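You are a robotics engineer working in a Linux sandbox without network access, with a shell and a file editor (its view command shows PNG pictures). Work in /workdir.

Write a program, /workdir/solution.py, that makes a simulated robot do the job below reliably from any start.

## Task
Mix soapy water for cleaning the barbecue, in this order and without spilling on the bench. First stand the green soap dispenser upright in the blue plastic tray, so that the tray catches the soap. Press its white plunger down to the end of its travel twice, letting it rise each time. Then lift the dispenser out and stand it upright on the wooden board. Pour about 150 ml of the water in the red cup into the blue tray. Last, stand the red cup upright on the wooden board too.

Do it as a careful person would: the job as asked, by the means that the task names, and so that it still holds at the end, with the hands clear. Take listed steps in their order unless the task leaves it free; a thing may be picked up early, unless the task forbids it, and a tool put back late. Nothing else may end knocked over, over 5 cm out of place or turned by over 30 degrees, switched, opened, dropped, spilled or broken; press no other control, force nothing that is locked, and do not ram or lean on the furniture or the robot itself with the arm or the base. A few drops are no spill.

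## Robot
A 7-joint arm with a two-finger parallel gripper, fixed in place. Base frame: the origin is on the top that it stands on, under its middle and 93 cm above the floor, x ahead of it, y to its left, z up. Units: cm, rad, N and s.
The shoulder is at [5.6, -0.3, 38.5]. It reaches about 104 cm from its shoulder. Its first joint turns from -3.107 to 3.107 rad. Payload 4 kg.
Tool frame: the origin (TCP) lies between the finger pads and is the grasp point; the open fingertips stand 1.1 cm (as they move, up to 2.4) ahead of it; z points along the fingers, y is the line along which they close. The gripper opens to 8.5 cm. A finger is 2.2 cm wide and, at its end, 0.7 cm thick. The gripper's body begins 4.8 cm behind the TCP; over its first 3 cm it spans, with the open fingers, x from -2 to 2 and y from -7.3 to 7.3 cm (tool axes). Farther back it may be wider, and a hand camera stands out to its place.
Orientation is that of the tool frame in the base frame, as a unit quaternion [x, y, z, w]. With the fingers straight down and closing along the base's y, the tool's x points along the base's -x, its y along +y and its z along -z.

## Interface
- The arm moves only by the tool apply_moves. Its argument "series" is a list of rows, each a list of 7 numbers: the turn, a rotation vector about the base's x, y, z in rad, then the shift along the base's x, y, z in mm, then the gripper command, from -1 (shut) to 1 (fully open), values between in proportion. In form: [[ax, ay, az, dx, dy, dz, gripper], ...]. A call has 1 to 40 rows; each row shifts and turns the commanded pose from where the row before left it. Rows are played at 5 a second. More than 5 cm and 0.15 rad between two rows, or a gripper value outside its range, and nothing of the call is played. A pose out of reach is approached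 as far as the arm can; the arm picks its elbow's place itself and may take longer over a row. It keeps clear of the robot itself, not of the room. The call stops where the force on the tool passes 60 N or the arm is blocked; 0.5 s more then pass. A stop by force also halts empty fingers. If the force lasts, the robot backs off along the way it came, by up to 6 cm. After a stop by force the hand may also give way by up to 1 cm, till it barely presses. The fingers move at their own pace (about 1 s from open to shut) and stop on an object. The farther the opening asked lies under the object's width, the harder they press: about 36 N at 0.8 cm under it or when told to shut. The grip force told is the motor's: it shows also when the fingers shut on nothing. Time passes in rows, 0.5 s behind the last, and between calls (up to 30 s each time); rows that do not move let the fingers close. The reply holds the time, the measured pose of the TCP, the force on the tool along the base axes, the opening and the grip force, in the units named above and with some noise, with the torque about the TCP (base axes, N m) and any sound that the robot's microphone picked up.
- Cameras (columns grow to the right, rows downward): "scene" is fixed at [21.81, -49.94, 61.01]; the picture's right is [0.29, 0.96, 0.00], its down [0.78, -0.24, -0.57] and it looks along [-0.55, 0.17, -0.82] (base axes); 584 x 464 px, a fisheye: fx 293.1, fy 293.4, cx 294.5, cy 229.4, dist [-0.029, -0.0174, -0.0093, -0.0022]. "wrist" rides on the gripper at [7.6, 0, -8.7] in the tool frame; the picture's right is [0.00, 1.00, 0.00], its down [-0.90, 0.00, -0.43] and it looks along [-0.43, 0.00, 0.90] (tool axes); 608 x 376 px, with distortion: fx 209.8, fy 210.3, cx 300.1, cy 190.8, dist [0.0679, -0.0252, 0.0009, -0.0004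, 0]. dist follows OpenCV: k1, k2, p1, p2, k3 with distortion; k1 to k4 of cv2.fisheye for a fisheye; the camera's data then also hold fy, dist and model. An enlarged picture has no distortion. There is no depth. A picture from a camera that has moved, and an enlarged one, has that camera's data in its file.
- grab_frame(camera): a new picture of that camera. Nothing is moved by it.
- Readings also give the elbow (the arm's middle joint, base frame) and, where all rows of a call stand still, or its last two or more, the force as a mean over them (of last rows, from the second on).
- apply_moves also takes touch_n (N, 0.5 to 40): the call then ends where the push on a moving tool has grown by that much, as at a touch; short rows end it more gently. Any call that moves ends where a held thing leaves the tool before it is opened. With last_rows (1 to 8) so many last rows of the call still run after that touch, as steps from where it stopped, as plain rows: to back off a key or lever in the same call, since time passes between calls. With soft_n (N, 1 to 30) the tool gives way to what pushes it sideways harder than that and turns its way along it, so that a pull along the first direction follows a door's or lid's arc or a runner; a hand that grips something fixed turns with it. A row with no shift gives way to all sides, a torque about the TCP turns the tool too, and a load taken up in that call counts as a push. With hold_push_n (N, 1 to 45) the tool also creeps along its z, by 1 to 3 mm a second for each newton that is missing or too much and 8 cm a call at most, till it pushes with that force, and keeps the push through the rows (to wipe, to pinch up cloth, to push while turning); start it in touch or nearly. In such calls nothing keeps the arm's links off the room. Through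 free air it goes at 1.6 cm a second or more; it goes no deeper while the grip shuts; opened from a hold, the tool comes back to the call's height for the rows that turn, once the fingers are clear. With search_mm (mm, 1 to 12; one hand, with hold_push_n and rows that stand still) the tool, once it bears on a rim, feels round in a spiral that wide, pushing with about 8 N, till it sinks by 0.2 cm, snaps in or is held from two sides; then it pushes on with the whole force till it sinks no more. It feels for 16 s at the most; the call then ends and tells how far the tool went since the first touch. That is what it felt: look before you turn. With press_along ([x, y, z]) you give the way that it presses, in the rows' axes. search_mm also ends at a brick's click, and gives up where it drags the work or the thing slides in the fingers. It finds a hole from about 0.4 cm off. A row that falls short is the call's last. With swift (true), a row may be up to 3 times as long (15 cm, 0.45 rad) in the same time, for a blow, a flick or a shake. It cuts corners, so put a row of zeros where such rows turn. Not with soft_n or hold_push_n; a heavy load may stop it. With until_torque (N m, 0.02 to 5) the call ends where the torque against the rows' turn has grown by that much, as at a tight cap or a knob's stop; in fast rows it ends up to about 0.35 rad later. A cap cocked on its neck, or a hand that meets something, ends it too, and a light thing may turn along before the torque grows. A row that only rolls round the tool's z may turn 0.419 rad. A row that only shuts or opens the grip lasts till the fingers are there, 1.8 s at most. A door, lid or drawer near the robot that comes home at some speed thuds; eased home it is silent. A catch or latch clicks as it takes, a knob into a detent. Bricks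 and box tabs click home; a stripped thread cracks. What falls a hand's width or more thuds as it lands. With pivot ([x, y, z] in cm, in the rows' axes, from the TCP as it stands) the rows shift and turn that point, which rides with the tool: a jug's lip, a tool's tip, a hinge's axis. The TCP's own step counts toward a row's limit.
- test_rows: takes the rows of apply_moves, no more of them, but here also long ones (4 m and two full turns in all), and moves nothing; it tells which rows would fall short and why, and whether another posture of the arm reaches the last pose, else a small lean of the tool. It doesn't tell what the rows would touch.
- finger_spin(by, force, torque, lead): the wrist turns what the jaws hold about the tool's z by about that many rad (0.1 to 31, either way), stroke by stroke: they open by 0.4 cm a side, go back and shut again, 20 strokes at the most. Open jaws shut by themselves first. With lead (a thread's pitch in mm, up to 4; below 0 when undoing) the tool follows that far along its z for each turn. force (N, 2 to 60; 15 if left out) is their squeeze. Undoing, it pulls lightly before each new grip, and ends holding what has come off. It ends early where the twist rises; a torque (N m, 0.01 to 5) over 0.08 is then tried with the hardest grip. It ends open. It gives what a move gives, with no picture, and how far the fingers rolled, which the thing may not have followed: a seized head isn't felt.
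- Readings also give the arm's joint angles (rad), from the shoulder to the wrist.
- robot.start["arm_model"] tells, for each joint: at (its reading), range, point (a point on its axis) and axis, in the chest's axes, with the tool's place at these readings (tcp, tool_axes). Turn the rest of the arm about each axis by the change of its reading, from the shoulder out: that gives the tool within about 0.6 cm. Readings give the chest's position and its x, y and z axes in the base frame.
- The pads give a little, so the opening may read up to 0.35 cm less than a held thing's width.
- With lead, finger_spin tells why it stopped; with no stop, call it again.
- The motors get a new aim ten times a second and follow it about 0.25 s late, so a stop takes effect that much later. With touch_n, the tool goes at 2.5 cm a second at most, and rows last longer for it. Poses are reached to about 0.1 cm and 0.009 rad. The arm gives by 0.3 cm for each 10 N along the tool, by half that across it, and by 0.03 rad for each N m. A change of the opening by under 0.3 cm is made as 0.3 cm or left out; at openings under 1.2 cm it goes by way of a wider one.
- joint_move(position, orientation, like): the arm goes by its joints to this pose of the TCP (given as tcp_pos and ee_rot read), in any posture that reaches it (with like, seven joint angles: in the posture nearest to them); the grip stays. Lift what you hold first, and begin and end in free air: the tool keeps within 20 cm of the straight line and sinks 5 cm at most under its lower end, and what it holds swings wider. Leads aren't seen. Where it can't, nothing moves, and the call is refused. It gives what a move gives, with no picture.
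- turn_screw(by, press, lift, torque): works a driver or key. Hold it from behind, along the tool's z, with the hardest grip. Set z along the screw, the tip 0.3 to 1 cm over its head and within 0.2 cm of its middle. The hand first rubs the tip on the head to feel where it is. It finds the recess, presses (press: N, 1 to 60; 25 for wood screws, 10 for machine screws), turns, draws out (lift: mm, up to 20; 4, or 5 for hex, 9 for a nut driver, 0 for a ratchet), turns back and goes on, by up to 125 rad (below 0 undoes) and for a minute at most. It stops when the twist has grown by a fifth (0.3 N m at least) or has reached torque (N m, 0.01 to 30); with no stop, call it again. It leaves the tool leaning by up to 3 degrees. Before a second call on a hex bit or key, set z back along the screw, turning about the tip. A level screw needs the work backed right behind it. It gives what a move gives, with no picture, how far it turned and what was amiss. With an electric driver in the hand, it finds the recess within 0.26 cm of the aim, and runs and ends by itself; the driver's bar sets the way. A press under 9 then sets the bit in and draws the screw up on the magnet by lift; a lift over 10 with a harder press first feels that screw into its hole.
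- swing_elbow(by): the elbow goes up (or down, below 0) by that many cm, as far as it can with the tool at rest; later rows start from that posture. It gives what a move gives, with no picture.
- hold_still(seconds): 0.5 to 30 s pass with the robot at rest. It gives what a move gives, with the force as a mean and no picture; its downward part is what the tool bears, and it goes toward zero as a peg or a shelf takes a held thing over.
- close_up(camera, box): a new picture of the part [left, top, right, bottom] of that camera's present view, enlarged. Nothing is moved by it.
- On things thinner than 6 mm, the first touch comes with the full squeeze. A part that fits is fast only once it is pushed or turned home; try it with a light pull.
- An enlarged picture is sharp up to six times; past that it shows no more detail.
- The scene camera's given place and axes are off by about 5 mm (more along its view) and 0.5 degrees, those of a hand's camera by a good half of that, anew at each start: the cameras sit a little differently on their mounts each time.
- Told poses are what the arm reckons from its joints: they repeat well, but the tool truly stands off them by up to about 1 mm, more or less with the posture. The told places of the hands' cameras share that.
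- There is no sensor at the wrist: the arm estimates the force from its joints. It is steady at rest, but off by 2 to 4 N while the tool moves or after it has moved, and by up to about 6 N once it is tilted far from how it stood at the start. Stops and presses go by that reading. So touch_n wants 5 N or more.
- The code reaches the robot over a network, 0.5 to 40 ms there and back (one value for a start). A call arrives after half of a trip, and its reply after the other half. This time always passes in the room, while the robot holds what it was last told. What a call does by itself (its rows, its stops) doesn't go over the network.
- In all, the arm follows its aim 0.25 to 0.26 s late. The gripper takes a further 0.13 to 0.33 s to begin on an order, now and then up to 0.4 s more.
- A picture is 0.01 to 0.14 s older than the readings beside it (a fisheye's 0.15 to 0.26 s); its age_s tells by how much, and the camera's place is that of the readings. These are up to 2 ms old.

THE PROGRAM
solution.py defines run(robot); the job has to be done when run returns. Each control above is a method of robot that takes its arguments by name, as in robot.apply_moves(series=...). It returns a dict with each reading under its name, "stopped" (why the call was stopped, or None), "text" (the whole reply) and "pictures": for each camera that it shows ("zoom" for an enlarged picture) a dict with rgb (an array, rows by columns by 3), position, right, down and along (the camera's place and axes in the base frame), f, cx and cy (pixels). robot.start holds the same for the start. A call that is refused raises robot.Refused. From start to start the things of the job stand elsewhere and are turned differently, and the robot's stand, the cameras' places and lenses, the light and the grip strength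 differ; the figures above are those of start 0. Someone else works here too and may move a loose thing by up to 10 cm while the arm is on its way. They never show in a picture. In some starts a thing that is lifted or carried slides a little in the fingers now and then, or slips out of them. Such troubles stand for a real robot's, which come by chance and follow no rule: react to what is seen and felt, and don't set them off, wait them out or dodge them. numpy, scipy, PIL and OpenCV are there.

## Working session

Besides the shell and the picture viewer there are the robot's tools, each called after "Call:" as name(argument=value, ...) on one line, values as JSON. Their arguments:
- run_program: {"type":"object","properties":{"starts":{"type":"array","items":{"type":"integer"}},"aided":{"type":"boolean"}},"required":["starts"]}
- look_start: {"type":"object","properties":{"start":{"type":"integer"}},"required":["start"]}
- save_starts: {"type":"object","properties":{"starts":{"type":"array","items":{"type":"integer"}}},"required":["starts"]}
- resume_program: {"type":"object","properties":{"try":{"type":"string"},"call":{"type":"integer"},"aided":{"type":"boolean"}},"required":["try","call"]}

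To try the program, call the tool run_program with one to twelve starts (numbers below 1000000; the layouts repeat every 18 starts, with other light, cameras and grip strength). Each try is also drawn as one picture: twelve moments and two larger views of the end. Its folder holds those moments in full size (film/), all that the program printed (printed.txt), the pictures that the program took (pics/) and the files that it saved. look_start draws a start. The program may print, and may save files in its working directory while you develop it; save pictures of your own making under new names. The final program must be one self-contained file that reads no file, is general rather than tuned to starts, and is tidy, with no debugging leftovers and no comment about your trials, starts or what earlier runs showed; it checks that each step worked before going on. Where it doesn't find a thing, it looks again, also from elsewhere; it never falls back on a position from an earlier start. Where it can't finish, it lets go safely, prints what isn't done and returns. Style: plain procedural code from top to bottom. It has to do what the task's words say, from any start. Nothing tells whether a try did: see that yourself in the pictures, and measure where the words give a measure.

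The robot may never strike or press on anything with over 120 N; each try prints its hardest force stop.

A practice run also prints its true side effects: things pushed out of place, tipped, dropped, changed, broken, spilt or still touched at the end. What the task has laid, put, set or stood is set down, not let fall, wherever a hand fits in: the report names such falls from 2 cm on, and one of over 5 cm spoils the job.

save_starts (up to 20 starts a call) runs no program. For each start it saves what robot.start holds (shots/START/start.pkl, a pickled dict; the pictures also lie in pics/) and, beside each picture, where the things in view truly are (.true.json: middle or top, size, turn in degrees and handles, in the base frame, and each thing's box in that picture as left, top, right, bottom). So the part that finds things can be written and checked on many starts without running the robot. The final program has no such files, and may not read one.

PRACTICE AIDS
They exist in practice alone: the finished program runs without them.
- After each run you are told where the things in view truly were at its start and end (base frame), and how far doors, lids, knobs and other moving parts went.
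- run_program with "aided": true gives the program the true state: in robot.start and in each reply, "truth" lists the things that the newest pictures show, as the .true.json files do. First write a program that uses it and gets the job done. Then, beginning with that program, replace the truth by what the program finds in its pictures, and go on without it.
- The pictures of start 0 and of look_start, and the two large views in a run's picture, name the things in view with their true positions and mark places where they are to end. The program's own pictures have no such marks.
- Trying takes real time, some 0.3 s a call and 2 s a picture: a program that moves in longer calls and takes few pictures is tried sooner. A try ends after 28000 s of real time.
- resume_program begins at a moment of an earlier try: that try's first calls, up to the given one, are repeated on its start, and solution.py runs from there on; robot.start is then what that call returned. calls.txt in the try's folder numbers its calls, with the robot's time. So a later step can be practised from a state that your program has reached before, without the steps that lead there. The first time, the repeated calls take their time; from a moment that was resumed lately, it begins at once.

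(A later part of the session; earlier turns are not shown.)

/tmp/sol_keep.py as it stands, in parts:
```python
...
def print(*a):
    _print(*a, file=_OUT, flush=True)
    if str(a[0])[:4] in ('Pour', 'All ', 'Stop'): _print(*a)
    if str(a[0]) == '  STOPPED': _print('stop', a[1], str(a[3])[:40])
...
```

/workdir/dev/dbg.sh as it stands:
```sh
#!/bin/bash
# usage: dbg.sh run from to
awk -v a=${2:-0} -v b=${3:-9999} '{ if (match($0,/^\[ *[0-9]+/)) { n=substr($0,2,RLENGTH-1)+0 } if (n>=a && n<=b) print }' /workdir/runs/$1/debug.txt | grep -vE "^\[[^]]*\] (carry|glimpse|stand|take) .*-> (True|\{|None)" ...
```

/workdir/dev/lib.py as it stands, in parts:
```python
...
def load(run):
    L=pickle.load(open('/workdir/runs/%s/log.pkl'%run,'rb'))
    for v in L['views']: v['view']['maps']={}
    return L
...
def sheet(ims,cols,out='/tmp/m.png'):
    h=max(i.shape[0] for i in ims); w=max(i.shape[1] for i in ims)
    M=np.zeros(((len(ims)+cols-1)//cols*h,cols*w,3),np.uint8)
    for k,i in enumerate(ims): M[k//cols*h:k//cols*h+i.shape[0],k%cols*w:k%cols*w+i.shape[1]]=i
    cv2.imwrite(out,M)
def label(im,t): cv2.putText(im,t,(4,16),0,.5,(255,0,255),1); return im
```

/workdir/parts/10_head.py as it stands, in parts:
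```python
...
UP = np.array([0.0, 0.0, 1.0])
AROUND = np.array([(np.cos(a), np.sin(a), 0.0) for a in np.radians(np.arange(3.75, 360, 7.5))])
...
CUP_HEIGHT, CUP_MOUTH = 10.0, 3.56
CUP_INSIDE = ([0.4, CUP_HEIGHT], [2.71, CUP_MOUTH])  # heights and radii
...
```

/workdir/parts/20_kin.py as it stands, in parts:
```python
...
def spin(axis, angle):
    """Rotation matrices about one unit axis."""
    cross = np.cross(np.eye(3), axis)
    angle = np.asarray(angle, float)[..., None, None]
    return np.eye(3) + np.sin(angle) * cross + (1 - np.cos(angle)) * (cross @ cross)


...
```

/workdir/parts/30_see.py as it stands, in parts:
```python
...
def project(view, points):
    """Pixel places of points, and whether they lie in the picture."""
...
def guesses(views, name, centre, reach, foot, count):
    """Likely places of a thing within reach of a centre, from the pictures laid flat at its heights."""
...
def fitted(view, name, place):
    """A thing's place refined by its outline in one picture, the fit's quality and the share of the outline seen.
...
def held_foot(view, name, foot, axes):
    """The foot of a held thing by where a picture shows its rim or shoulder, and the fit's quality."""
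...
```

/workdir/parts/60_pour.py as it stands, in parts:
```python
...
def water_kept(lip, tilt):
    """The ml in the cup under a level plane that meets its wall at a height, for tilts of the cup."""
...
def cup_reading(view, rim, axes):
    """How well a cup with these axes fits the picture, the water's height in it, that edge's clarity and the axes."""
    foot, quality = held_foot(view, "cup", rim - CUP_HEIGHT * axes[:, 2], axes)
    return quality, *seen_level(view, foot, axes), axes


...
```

Call:
run_program(starts=[398,400,401,402,406,407,408,409,412,413,426,427])

```text
start 398: the program ran to its end; ended at 266 s after 175 calls; force stops 0; side effects: none; picture: runs/031_start398/film.png
truly, at the start (base frame, cm): dish soap dispenser middle [28.8, -34.6, 6.6], turned -128.0 degrees; blue plastic tray middle [49.1, -39.0, 2.8], turned 62.0 degrees; dish soap pump middle [27.8, -33.8, 16.5], slid to -0.0 (shut 0.0, open 1.3); wooden board middle [72.8, -65.3, 1.1], turned -51.0 degrees; plastic cup middle [27.2, -13.0, 5.0], turned 14.0 degrees; washing-up liquid middle [24.6, 10.7, 11.3], turned 45.0 degrees
truly, at the end (base frame, cm): dish soap dispenser middle [70.3, -52.7, 8.8], turned 50.0 degrees; blue plastic tray middle [49.2, -39.0, 2.8], turned 62.0 degrees; dish soap pump middle [71.2, -53.5, 18.7], slid to -0.0 (shut 0.0, open 1.3); wooden board middle [72.8, -65.3, 1.1], turned -51.0 degrees; plastic cup middle [68.9, -69.3, 7.2], turned -66.0 degrees
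truly, parts that move: dish soap pump slides from 0 (shut) to 13 (open) mm: -0 at the start, -0 to 13 on the way, -0 at the end; top bench drawer slides from 0 (shut) to 330 (open) mm: 0 at the start, 0 to 0 on the way, 0 at the end
Poured about 153 of 202 ml.
All steps are done.

start 400: the program ran to its end; ended at 304 s after 200 calls; force stops 0; side effects: none; picture: runs/031_start400/film.png
truly, at the start (base frame, cm): dish soap dispenser middle [24.2, 18.8, 6.6], turned -44.0 degrees; blue plastic tray middle [28.1, 53.3, 2.8], turned -38.0 degrees; dish soap pump middle [23.3, 17.9, 16.5], slid to -0.0 (shut 0.0, open 1.3); wooden board middle [57.6, 72.7, 1.1], turned -88.0 degrees; plastic cup middle [20.0, 40.0, 5.0], turned -8.0 degrees
truly, at the end (base frame, cm): dish soap dispenser middle [58.2, 61.9, 8.8], turned 73.0 degrees; blue plastic tray middle [28.2, 53.4, 2.8], turned -38.0 degrees; dish soap pump middle [59.4, 61.5, 18.7], slid to -0.0 (shut 0.0, open 1.3); wooden board middle [57.6, 72.7, 1.1], turned -88.0 degrees; plastic cup middle [51.9, 77.7, 7.2], turned -106.0 degrees
truly, parts that move: dish soap pump slides from 0 (shut) to 13 (open) mm: -0 at the start, -0 to 13 on the way, -0 at the end; top bench drawer slides from 0 (shut) to 330 (open) mm: 0 at the start, 0 to 0 on the way, 0 at the end
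stop 29 the held thing left the tool; the comman
Poured about 149 of 205 ml.
All steps are done.

start 401: the program ran to its end; ended at 236 s after 158 calls; force stops 0; side effects: none; picture: runs/031_start401/film.png
truly, at the start (base frame, cm): dish soap dispenser middle [46.4, 30.5, 6.6], turned -164.0 degrees; blue plastic tray middle [25.5, 46.9, 2.8], turned 128.0 degrees; dish soap pump middle [46.0, 31.7, 16.5], slid to -0.0 (shut 0.0, open 1.3); wooden board middle [54.4, 69.1, 1.1], turned 94.0 degrees; plastic cup middle [4.9, 45.9, 5.0], turned 33.0 degrees
truly, at the end (base frame, cm): dish soap dispenser middle [48.1, 74.0, 8.8], turned 158.0 degrees; blue plastic tray middle [25.5, 46.9, 2.8], turned 128.0 degrees; dish soap pump middle [48.6, 75.1, 18.7], slid to -0.0 (shut 0.0, open 1.3); wooden board middle [54.4, 69.1, 1.1], turned 94.0 degrees; plastic cup middle [54.7, 58.2, 7.2], turned -56.0 degrees
truly, parts that move: dish soap pump slides from 0 (shut) to 13 (open) mm: -0 at the start, -0 to 13 on the way, -0 at the end
Poured about 155 of 198 ml.
All steps are done.

start 402: the program ran to its end; ended at 181 s after 121 calls; force stops 0; side effects: none; picture: runs/031_start402/film.png
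truly, at the start (base frame, cm): dish soap dispenser middle [5.7, -24.3, 6.6], turned -68.0 degrees; blue plastic tray middle [8.9, -42.6, 2.8], turned 11.0 degrees; dish soap pump middle [4.6, -24.8, 16.5], slid to -0.0 (shut 0.0, open 1.3); wooden board middle [11.0, -84.4, 1.1], turned -150.0 degrees; plastic cup middle [33.7, 1.1, 5.0], turned -74.0 degrees
truly, at the end (base frame, cm): dish soap dispenser middle [-2.0, -69.0, 6.6], turned -36.0 degrees; blue plastic tray middle [8.9, -42.6, 2.8], turned 11.0 degrees; dish soap pump middle [-2.7, -70.0, 16.5], slid to -0.0 (shut 0.0, open 1.3); wooden board middle [11.0, -84.4, 1.1], turned -150.0 degrees; top bench drawer middle [1.1, -71.0, -19.9], slid to 0.0 (shut 0.0, open 33.0)
truly, parts that move: dish soap pump slides from 0 (shut) to 13 (open) mm: -0 at the start, -0 to 13 on the way, -0 at the end; top bench drawer slides from 0 (shut) to 330 (open) mm: 0 at the start, 0 to 0 on the way, 0 at the end
Stopped: could not bring the dispenser to the board. Not done: stand the dispenser on the board; pour the water into the tray; stand the cup on the board.

start 406: the program ran to its end; ended at 299 s after 202 calls; force stops 0; side effects: none; picture: runs/031_start406/film.png
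truly, at the start (base frame, cm): dish soap dispenser middle [47.9, 0.1, 6.6], turned 166.0 degrees; blue plastic tray middle [49.1, 24.6, 2.8], turned 89.0 degrees; dish soap pump middle [48.2, 1.3, 16.5], slid to -0.0 (shut 0.0, open 1.3); wooden board middle [82.8, 11.6, 1.1], turned 140.0 degrees; plastic cup middle [32.8, 29.9, 5.0], turned -69.0 degrees
truly, at the end (base frame, cm): dish soap dispenser middle [74.9, 18.9, 8.8], turned 108.0 degrees; blue plastic tray middle [49.1, 24.6, 2.8], turned 89.0 degrees; dish soap pump middle [76.1, 19.3, 18.7], slid to -0.0 (shut 0.0, open 1.3); wooden board middle [82.8, 11.6, 1.1], turned 140.0 degrees; plastic cup middle [83.9, 3.9, 7.2], turned -164.0 degrees
truly, parts that move: dish soap pump slides from 0 (shut) to 13 (open) mm: -0 at the start, -0 to 13 on the way, -0 at the end; top bench drawer slides from 0 (shut) to 330 (open) mm: 0 at the start, 0 to 0 on the way, 0 at the end
Poured about 164 of 207 ml.
All steps are done.

start 407: the program ran to its end; ended at 290 s after 198 calls; force stops 0; side effects: none; picture: runs/031_start407/film.png
truly, at the start (base frame, cm): dish soap dispenser middle [23.1, -19.7, 6.6], turned 83.0 degrees; blue plastic tray middle [52.3, -19.0, 2.8], turned 168.0 degrees; dish soap pump middle [24.3, -19.9, 16.5], slid to -0.0 (shut 0.0, open 1.3); wooden board middle [73.5, -58.2, 1.1], turned -108.0 degrees; plastic cup middle [37.2, 6.4, 5.0], turned 88.0 degrees; washing-up liquid middle [18.7, 25.7, 11.3], turned 45.0 degrees
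truly, at the end (base frame, cm): dish soap dispenser middle [67.0, -62.0, 8.8], turned -35.0 degrees; blue plastic tray middle [52.4, -19.0, 2.8], turned 168.0 degrees; dish soap pump middle [66.3, -63.0, 18.7], slid to -0.0 (shut 0.0, open 1.3); wooden board middle [73.5, -58.2, 1.1], turned -108.0 degrees; plastic cup middle [77.0, -47.6, 7.2], turned -83.0 degrees
truly, parts that move: dish soap pump slides from 0 (shut) to 13 (open) mm: -0 at the start, -0 to 13 on the way, -0 at the end
Poured about 154 of 196 ml.
All steps are done.

start 408: the program ran to its end; ended at 36 s after 25 calls; force stops 0; side effects: none; picture: runs/031_start408/film.png
truly, at the start (base frame, cm): dish soap dispenser middle [98.8, 14.6, 6.6], turned 11.0 degrees; blue plastic tray middle [68.8, 10.6, 2.8], turned -91.0 degrees; dish soap pump middle [99.0, 13.4, 16.5], slid to -0.0 (shut 0.0, open 1.3); wooden board middle [34.0, -3.0, 1.1], turned 56.0 degrees; plastic cup middle [104.2, -9.8, 5.0], turned -20.0 degrees
truly, at the end (base frame, cm): dish soap dispenser middle [98.8, 14.6, 6.6], turned 11.0 degrees; blue plastic tray middle [68.8, 10.6, 2.8], turned -91.0 degrees; dish soap pump middle [99.0, 13.4, 16.5], slid to -0.0 (shut 0.0, open 1.3); wooden board middle [34.0, -3.0, 1.1], turned 56.0 degrees; plastic cup middle [104.2, -9.8, 5.0], turned -20.0 degrees
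truly, parts that move: dish soap pump slides from 0 (shut) to 13 (open) mm: -0 at the start, -0 to -0 on the way, -0 at the end
Stopped: did not find the cup. Not done: stand the dispenser in the tray; press its plunger twice; stand the dispenser on the board; pour the water into the tray; stand the cup on the board.

start 409: the program ran to its end; ended at 319 s after 204 calls; force stops 0; side effects: none; picture: runs/031_start409/film.png
truly, at the start (base frame, cm): dish soap dispenser middle [95.8, 15.3, 6.6], turned 31.0 degrees; blue plastic tray middle [76.9, 3.9, 2.8], turned 127.0 degrees; dish soap pump middle [96.4, 14.2, 16.5], slid to -0.0 (shut 0.0, open 1.3); wooden board middle [31.0, -1.1, 1.1], turned 108.0 degrees; plastic cup middle [99.4, -7.2, 5.0], turned 27.0 degrees
truly, at the end (base frame, cm): dish soap dispenser middle [34.4, -11.5, 8.8], turned -48.0 degrees; blue plastic tray middle [77.0, 3.9, 2.8], turned 127.0 degrees; dish soap pump middle [33.5, -12.3, 18.7], slid to -0.0 (shut 0.0, open 1.3); wooden board middle [31.0, -1.1, 1.1], turned 108.0 degrees; plastic cup middle [27.4, 9.4, 7.2], turned -162.0 degrees
truly, parts that move: dish soap pump slides from 0 (shut) to 13 (open) mm: -0 at the start, -0 to 13 on the way, -0 at the end
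Poured about 146 of 208 ml.
All steps are done.

start 412: the program ran to its end; ended at 309 s after 202 calls; force stops 0; side effects: none; picture: runs/031_start412/film.png
truly, at the start (base frame, cm): dish soap dispenser middle [46.2, -18.0, 6.6], turned -17.0 degrees; blue plastic tray middle [49.8, -41.8, 2.8], turned 126.0 degrees; dish soap pump middle [45.8, -19.2, 16.5], slid to -0.0 (shut 0.0, open 1.3); wooden board middle [76.9, -69.3, 1.1], turned 161.0 degrees; plastic cup middle [25.7, -21.3, 5.0], turned -45.0 degrees
truly, at the end (base frame, cm): dish soap dispenser middle [73.7, -62.2, 8.8], turned 85.0 degrees; blue plastic tray middle [49.9, -41.8, 2.8], turned 126.0 degrees; dish soap pump middle [74.9, -62.3, 18.7], slid to -0.0 (shut 0.0, open 1.3); wooden board middle [76.9, -69.3, 1.1], turned 161.0 degrees; plastic cup middle [64.9, -70.7, 7.2], turned -166.0 degrees
truly, parts that move: dish soap pump slides from 0 (shut) to 13 (open) mm: -0 at the start, -0 to 13 on the way, -0 at the end; top bench drawer slides from 0 (shut) to 330 (open) mm: 0 at the start, 0 to 0 on the way, 0 at the end
Poured about 149 of 202 ml.
All steps are done.

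start 413: the program ran to its end; ended at 351 s after 221 calls; force stops 0; side effects: none; picture: runs/031_start413/film.png
truly, at the start (base frame, cm): dish soap dispenser middle [90.1, 2.2, 6.6], turned 119.0 degrees; blue plastic tray middle [55.3, 10.4, 2.8], turned -179.0 degrees; dish soap pump middle [91.2, 2.8, 16.5], slid to -0.0 (shut 0.0, open 1.3); wooden board middle [27.8, -10.5, 1.1], turned -80.0 degrees; plastic cup middle [95.5, -13.7, 5.0], turned 130.0 degrees
truly, at the end (base frame, cm): dish soap dispenser middle [25.6, 0.3, 8.8], turned 120.0 degrees; blue plastic tray middle [55.3, 10.4, 2.8], turned -179.0 degrees; dish soap pump middle [26.7, 0.9, 18.7], slid to -0.0 (shut 0.0, open 1.3); wooden board middle [27.8, -10.5, 1.1], turned -80.0 degrees; plastic cup middle [33.6, -15.4, 7.2], turned 178.0 degrees
truly, parts that move: dish soap pump slides from 0 (shut) to 13 (open) mm: -0 at the start, -0 to 13 on the way, -0 at the end
Poured about 146 of 202 ml.
All steps are done.

start 426: the program ran to its end; ended at 454 s after 293 calls; force stops 0; side effects: none; picture: runs/031_start426/film.png
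truly, at the start (base frame, cm): dish soap dispenser middle [98.8, 14.6, 6.6], turned 12.0 degrees; blue plastic tray middle [68.8, 10.6, 2.8], turned -91.0 degrees; dish soap pump middle [99.0, 13.4, 16.5], slid to -0.0 (shut 0.0, open 1.3); wooden board middle [34.0, -3.0, 1.1], turned 56.0 degrees; plastic cup middle [104.2, -9.8, 5.0], turned -20.0 degrees
truly, at the end (base frame, cm): dish soap dispenser middle [27.8, -12.1, 8.8], turned -82.0 degrees; blue plastic tray middle [68.8, 10.6, 2.8], turned -92.0 degrees; dish soap pump middle [26.6, -12.2, 18.7], slid to -0.0 (shut 0.0, open 1.3); wooden board middle [34.0, -3.0, 1.1], turned 56.0 degrees; plastic cup middle [40.2, 6.3, 7.2], turned 76.0 degrees
truly, parts that move: dish soap pump slides from 0 (shut) to 13 (open) mm: -0 at the start, -0 to 13 on the way, -0 at the end; top bench drawer slides from 0 (shut) to 330 (open) mm: 0 at the start, 0 to 0 on the way, 0 at the end
stop 189 stopped in row 5: the arm was blocked; t
stop 209 stopped in row 6: the arm was blocked; t
stop 229 stopped in row 5: the arm was blocked; t
Poured about 147 of 207 ml.
All steps are done.

start 427: the program ran to its end; ended at 321 s after 202 calls; force stops 0; side effects: none; picture: runs/031_start427/film.png
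truly, at the start (base frame, cm): dish soap dispenser middle [95.8, 15.3, 6.6], turned 31.0 degrees; blue plastic tray middle [76.9, 3.9, 2.8], turned 127.0 degrees; dish soap pump middle [96.4, 14.2, 16.5], slid to -0.0 (shut 0.0, open 1.3); wooden board middle [31.0, -1.1, 1.1], turned 108.0 degrees; plastic cup middle [99.4, -7.2, 5.0], turned 27.0 degrees
truly, at the end (base frame, cm): dish soap dispenser middle [34.2, -11.7, 8.8], turned -27.0 degrees; blue plastic tray middle [77.0, 3.9, 2.8], turned 127.0 degrees; dish soap pump middle [33.7, -12.8, 18.7], slid to -0.0 (shut 0.0, open 1.3); wooden board middle [31.0, -1.1, 1.1], turned 108.0 degrees; plastic cup middle [29.1, 4.1, 7.2], turned -73.0 degrees
truly, parts that move: dish soap pump slides from 0 (shut) to 13 (open) mm: -0 at the start, -0 to 13 on the way, -0 at the end; top bench drawer slides from 0 (shut) to 330 (open) mm: 0 at the start, 0 to 0 on the way, 0 at the end
Poured about 149 of 201 ml.
All steps are done.
```

```bash
cd /workdir && echo 402; dev/dbg.sh 031_start402 88 130 150; echo 408;  dev/dbg.sh 031_start408 0 130 150; echo 426; dev/dbg.sh 031_start426 180 255 150 | grep -v -E "travel|spout|let_go"; echo 406; grep -E "water|tip |load" runs/031_start406/debug.txt | tail -8
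```

```text
402
[ 89 133.2s] look disp@(12.3,-41.8) q0.61 s1.00 m0.0 
[ 91 138.8s] close_in [dispenser] -> True tcp [ 12.66 -41.64 7.93] w 7.49 q [-1. 1.28 -0.33 1.71 -1.88 -1.46 0.07]
[ 93 141.1s] load grip 7.6 foot z 8.9
[ 94 141.1s] scene board None
[103 155.9s] travel {cost: 3.16} tcp [ 24.38 -70.84 13.98] w 7.43 q [-1.18 1.09 -0.01 1.74 -0.5 -0.82 0.17]
[104 155.9s] look boar@(11.5,-84.7) q0.17 s0.20 UNSEEN 
[106 159.6s] travel {cost: 3.04} tcp [ 30. -56.23 14.02] w 7.43 q [-1. 1.05 -0.02 2.14 -0.4 -1.15 -0.01]
[107 159.6s] look boar@(11.5,-84.7) q0.18 s0.28 UNSEEN 
[111 166.4s] travel {cost: 3.58} tcp [ -2.64 -62.91 14. ] w 7.43 q [-1.66 1.05 0.03 2.11 -0.06 -1.12 -0.03]
[112 166.4s] look boar@(11.5,-84.7) q0.32 s0.17 UNSEEN 
[112 166.4s] glimpse [board] -> False tcp [ -2.64 -62.91 14. ] w 7.43 q [-1.66 1.05 0.03 2.11 -0.06 -1.12 -0.03]
[115 171.7s] travel {cost: 0.52} tcp [ -1.85 -68.8 13.01] w 7.43 q [-1.41 1.1 0.05 1.79 -0.76 -0.88 0.15]
[116 171.7s] load grip 7.8 foot z 5.2
[119 177.1s] lower True tcp [ -1.91 -68.84 7.79] w 7.43 q [-1.4 1.23 0.06 1.74 -0.72 -0.93 0.08]
[121 181.2s] let_go None tcp [ 3.39 -59.57 13.26] w 8.48 q [-1.26 1.07 0.01 2.06 -0.83 -1.08 0.01]
Stopped: could not bring the dispenser to the board. Not done: stand the dispenser on the board; pour the water into the tray; stand the cup on the bo
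408
[ 4 7.0s] travel {cost: 1.31} tcp [54.96 5.69 32.23] w 8.52 q [ 0.42 0.27 0.04 2.12 1.18 0.47 -1.74]
[ 8 12.4s] travel {cost: 0.96} tcp [38.42 0.2 39.08] w 8.52 q [ 0.16 -0.02 0.04 1.95 0.14 1.1 -0.88]
[ 9 12.4s] stances n=25 best 7.86
[ 13 19.7s] travel {cost: 7.86} tcp [ 25.35 -14.58 32.16] w 8.52 q [ 0.18 0.83 1.32 1.8 -0.33 1.71 -2.32]
 spout 192 clarity 0.50
[ 14 19.7s] find benc@(62.0,-2.0) unkn@(62.0,-2.0) tray@(69.2,10.7) boar@(34.0,-3.1) disp@(100.1,14.9)
[ 14 19.7s] stances n=30 best 7.93
[ 15 23.1s] travel {cost: 11.05} tcp [ 23.37 -14.56 32.21] w 8.52 q [ 0.18 0.8 1.34 1.85 -0.3 1.67 -2.3 ]
[ 20 29.6s] travel {cost: 5.02} tcp [39.97 0.7 47.21] w 8.52 q [ 0.21 0.03 0.04 1.63 0.17 1.45 -1.41]
[ 24 35.6s] travel {cost: 0.96} tcp [72.69 -1.44 39.01] w 8.52 q [-0.01 0.8 -0. 0.72 0.03 1.45 -0.17]
 spout 122 clarity 0.01
[ 25 35.6s] find benc@(64.0,-2.0) unkn@(64.0,-2.0) tray@(69.3,10.7) boar@(34.1,-3.2) disp@(100.1,14.9) bott@(100.2,-8.5)
Stopped: did not find the cup. Not done: stand the dispenser in the tray; press its plunger twice; stand the dispenser on the board; pour the water in
426
[183 279.2s] look cup@(104.2,-10.0) q0.77 s1.00 m0.3 
[185 282.0s] look cup@(104.2,-10.0) q0.77 s1.00 m0.0 
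[187 287.5s] close_in [cup] -> True tcp [103.99 -10.07 7.24] w 7.08 q [-0.12 1.77 -0.33 0.33 -0.29 -0.28 0.59]
 STOPPED 189 apply_moves stopped in row 5: the arm was blocked; the commanded pose is now the measured one clock: 291.4 | tcp_pos: [102.63, -9.84, 9.4
[190 291.4s] load grip 7.3 foot z 2.2
[191 291.4s] load grip 7.5 foot z 1.9
[193 296.2s] lower True tcp [104.09 -9.98 7.25] w 7.08 q [-0.11 1.77 -0.3 0.31 -0.32 -0.27 0.58]
[195 301.0s] take [cup] -> False tcp [92.71 -7.96 10.83] w 8.52 q [-0.22 1.43 -0.34 1.21 -0.13 -0.81 0.41]
[199 306.9s] look cup@(104.0,-10.0) q0.87 s1.00 m0.2 
[203 313.2s] look cup@(104.4,-10.1) q0.77 s1.00 m0.4 
[205 316.0s] look cup@(104.3,-10.1) q0.76 s1.00 m0.1 
[207 321.5s] close_in [cup] -> True tcp [104. -10.07 7.35] w 7.11 q [-0.12 1.76 -0.33 0.33 -0.29 -0.27 0.59]
 STOPPED 209 apply_moves stopped in row 6: the arm was blocked; the commanded pose is now the measured one clock: 324.6 | tcp_pos: [102.99, -9.98, 10.
[210 324.6s] load grip 7.5 foot z 3.0
[211 324.6s] load grip 7.7 foot z 2.8
[213 329.7s] lower True tcp [104.07 -9.94 7.35] w 7.11 q [-0.11 1.77 -0.3 0.32 -0.28 -0.28 0.56]
[215 333.8s] take [cup] -> False tcp [92.58 -7.92 10.54] w 8.52 q [-0.22 1.43 -0.34 1.21 -0.12 -0.81 0.4 ]
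[219 339.7s] look cup@(103.9,-10.0) q0.87 s1.00 m0.3 
[223 345.9s] look cup@(104.3,-10.0) q0.77 s1.00 m0.4 
[225 348.7s] look cup@(104.2,-10.0) q0.77 s1.00 m0.1 
[227 354.4s] close_in [cup] -> True tcp [103.95 -10.02 7.21] w 7.08 q [-0.12 1.76 -0.34 0.33 -0.28 -0.28 0.59]
 STOPPED 229 apply_moves stopped in row 5: the arm was blocked; the commanded pose is now the measured one clock: 357.6 | tcp_pos: [102.62, -9.86, 9.2
[230 357.6s] load grip 7.2 foot z 2.0
[231 357.6s] load grip 7.5 foot z 1.7
[233 362.1s] lower True tcp [104.11 -10.1 7.2 ] w 7.08 q [-0.11 1.78 -0.31 0.3 -0.29 -0.27 0.57]
[235 365.9s] take [cup] -> False tcp [92.64 -8.05 10.46] w 8.52 q [-0.22 1.44 -0.34 1.21 -0.12 -0.81 0.41]
[239 371.9s] look cup@(104.1,-10.1) q0.87 s1.00 m0.2 
[244 379.0s] look cup@(104.4,-10.1) q0.78 s1.00 m0.3 
[246 382.0s] look cup@(104.3,-10.1) q0.77 s1.00 m0.1 
[248 387.6s] close_in [cup] -> True tcp [104.09 -10.11 7.22] w 6.96 q [-0.03 1.79 0.89 0.32 0.19 -0.32 -1.07]
[251 390.2s] load grip 7.2 foot z 5.4
[252 390.2s] scene tray 0.0
406
[154 230.2s] load grip 7.3 foot z 6.7
[164 242.4s] load grip 7.3 foot z 7.9
[165 242.4s] water 207 lean -1 true tilt None
[169 258.8s] tip 72.8
[171 260.8s] load grip 7.3 foot z 8.0
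[172 260.8s] water 42 lean 0 true tilt None
[185 275.3s] load grip 7.3 foot z 6.7
[190 280.1s] load grip 7.3 foot z 6.7
```

```bash
cd /workdir/dev && cat > c408.py <<'E'
from lib import *
L=load('031_start408'); views=[v['view'] for v in L['views']]
T=np.array([104.2,-9.8,0,0.])
print(guesses(views,'cup',np.array([62,-2.]),84,0.,6))
ims=[]
for v in L['views']:
    V=v['view']; p,q,s=fitted(V,'cup',T); print(v['n'],V['position'],p,'%.2f %.2f'%(q,s),'%.0f'%np.linalg.norm(V['position']-T[:3]))
    if v['n'] in (0,5,9,25): ims.append(label(cv2.resize(V['rgb'][...,::-1],None,fx=.7,fy=.7).copy(),str(v['n'])))
L=load('031_start402')
for v in L['views']:
    if v['n'] in (94,104,107,112): ims.append(label(cv2.resize(v['view']['rgb'][...,::-1],None,fx=.7,fy=.7).copy(),'402 '+str(v['n'])))
sheet(ims,3)
E
OMP_NUM_THREADS=1 python c408.py
```

```text
[array([120.,  46.,   0.,   0.]), array([105., -10.,   0.,   0.]), array([119.,  42.,   0.,   0.]), array([118.,  37.,   0.,   0.]), array([124.,  47.,   0.,   0.]), array([109., -10.,   0.,   0.])]
0 [ 39.84 -49.77  61.08] [104.2  -9.8   0.    0. ] 0.00 0.00 97
0 [ 35.29 -23.2   42.3 ] [105.76  -9.76   0.     0.  ] 0.42 0.10 82
5 [55.23  5.53 43.72] [105.85 -10.42   0.     0.  ] 0.92 0.07 67
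9 [43.   -3.77 48.89] [104.2  -9.8   0.    0. ] 0.00 0.00 79
14 [ 25.15 -14.52  43.65] [104.2  -9.8   0.    0. ] 0.00 0.00 90
16 [ 23.15 -14.52  43.71] [104.2  -9.8   0.    0. ] 0.00 0.00 92
21 [42.01 -5.04 57.  ] [104.2  -9.8   0.    0. ] 0.00 0.00 84
25 [78.63 -2.58 48.78] [104.2  -9.8   0.    0. ] 0.00 0.00 56
```

View /tmp/m.png

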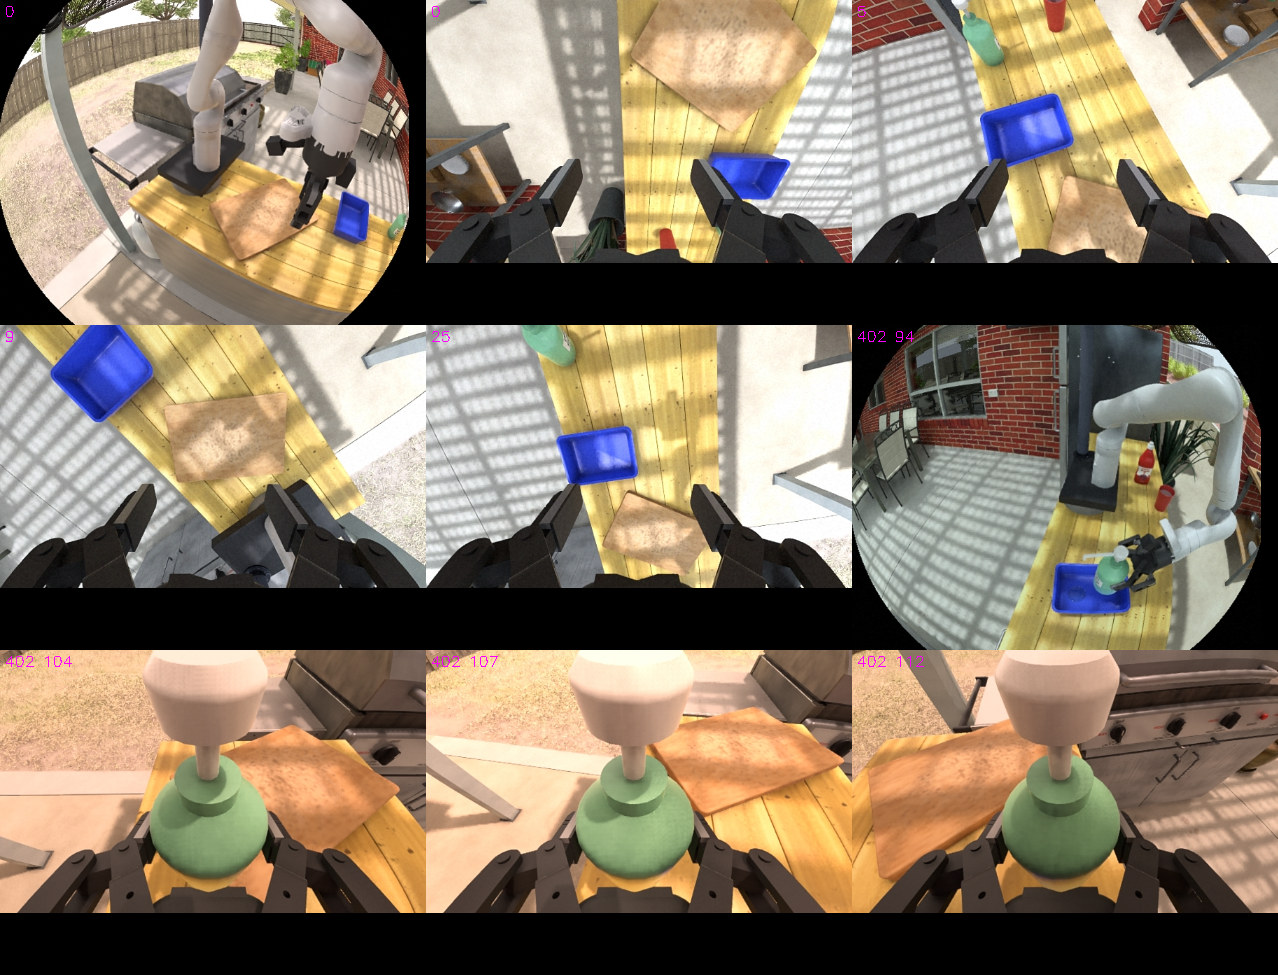

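```bash
cd /workdir/dev && cat > wv.py <<'E'
from lib import *
ims=[]
for run in sys.argv[1:]:
  L=load(run)
  for v in L['views']:
    V=v['view']
    if not(v['held'] and v['held']['name']=='cup' and V['f']>400): continue
    h=v['held']; axes=V['tool']@h['axes']; rim=V['tcp']+V['tool']@h['foot']+CUP_HEIGHT*axes[:,2]
    left=-V['tool'][:,1]; ahead=np.cross(left,UP)
    for hinge, degrees in ((left, range(-14, 19, 2)), (ahead, range(-5, 6)), (left, range(-3, 4))):
        R=[cup_reading(V, rim, spin(hinge, lean) @ axes) for lean in np.radians(degrees)]
        quality, height, clarity, axes = max(R, key=lambda r: 3 * r[0] + r[2])
    print(v['n'],[(round(float(water_kept(r[1],0.))),round(float(r[0]),2),round(float(r[2]),2)) for r in R],np.degrees(axes[:,2]@ahead).round(1))
    foot,_=held_foot(V,'cup',rim-CUP_HEIGHT*axes[:,2],axes)
    im=V['rgb'][...,::-1].copy()
    for ml,c in ((float(water_kept(height,0.)),(0,255,0)),(57,(255,255,0))):
        hs=np.arange(.6,9.5,.04); hh=hs[np.argmin([abs(water_kept(x,0.)-ml) for x in hs])]
        ring=(np.interp(hh,*CUP_INSIDE)-.06)*AROUND[::2]; e=ring+(hh-ring@axes[2]/axes[2,2])[:,None]*UP
        u,w,_=project(V,foot+e@axes.T)
        for a,b in zip(u,w): cv2.circle(im,(int(a),int(b)),1,c,-1)
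    if water_kept(height,0.)<120: ims.append(label(im,run))
sheet(ims,2)
E
OMP_NUM_THREADS=1 python wv.py 031_start406 029_start317
```

```text
Traceback (most recent call last):
  File "/workdir/dev/wv.py", line 22, in <module>
    sheet(ims,2)
    ~~~~~^^^^^^^
  File "/workdir/dev/lib.py", line 22, in sheet
    h=max(i.shape[0] for i in ims); w=max(i.shape[1] for i in ims)
ValueError: max() iterable argument is empty
```

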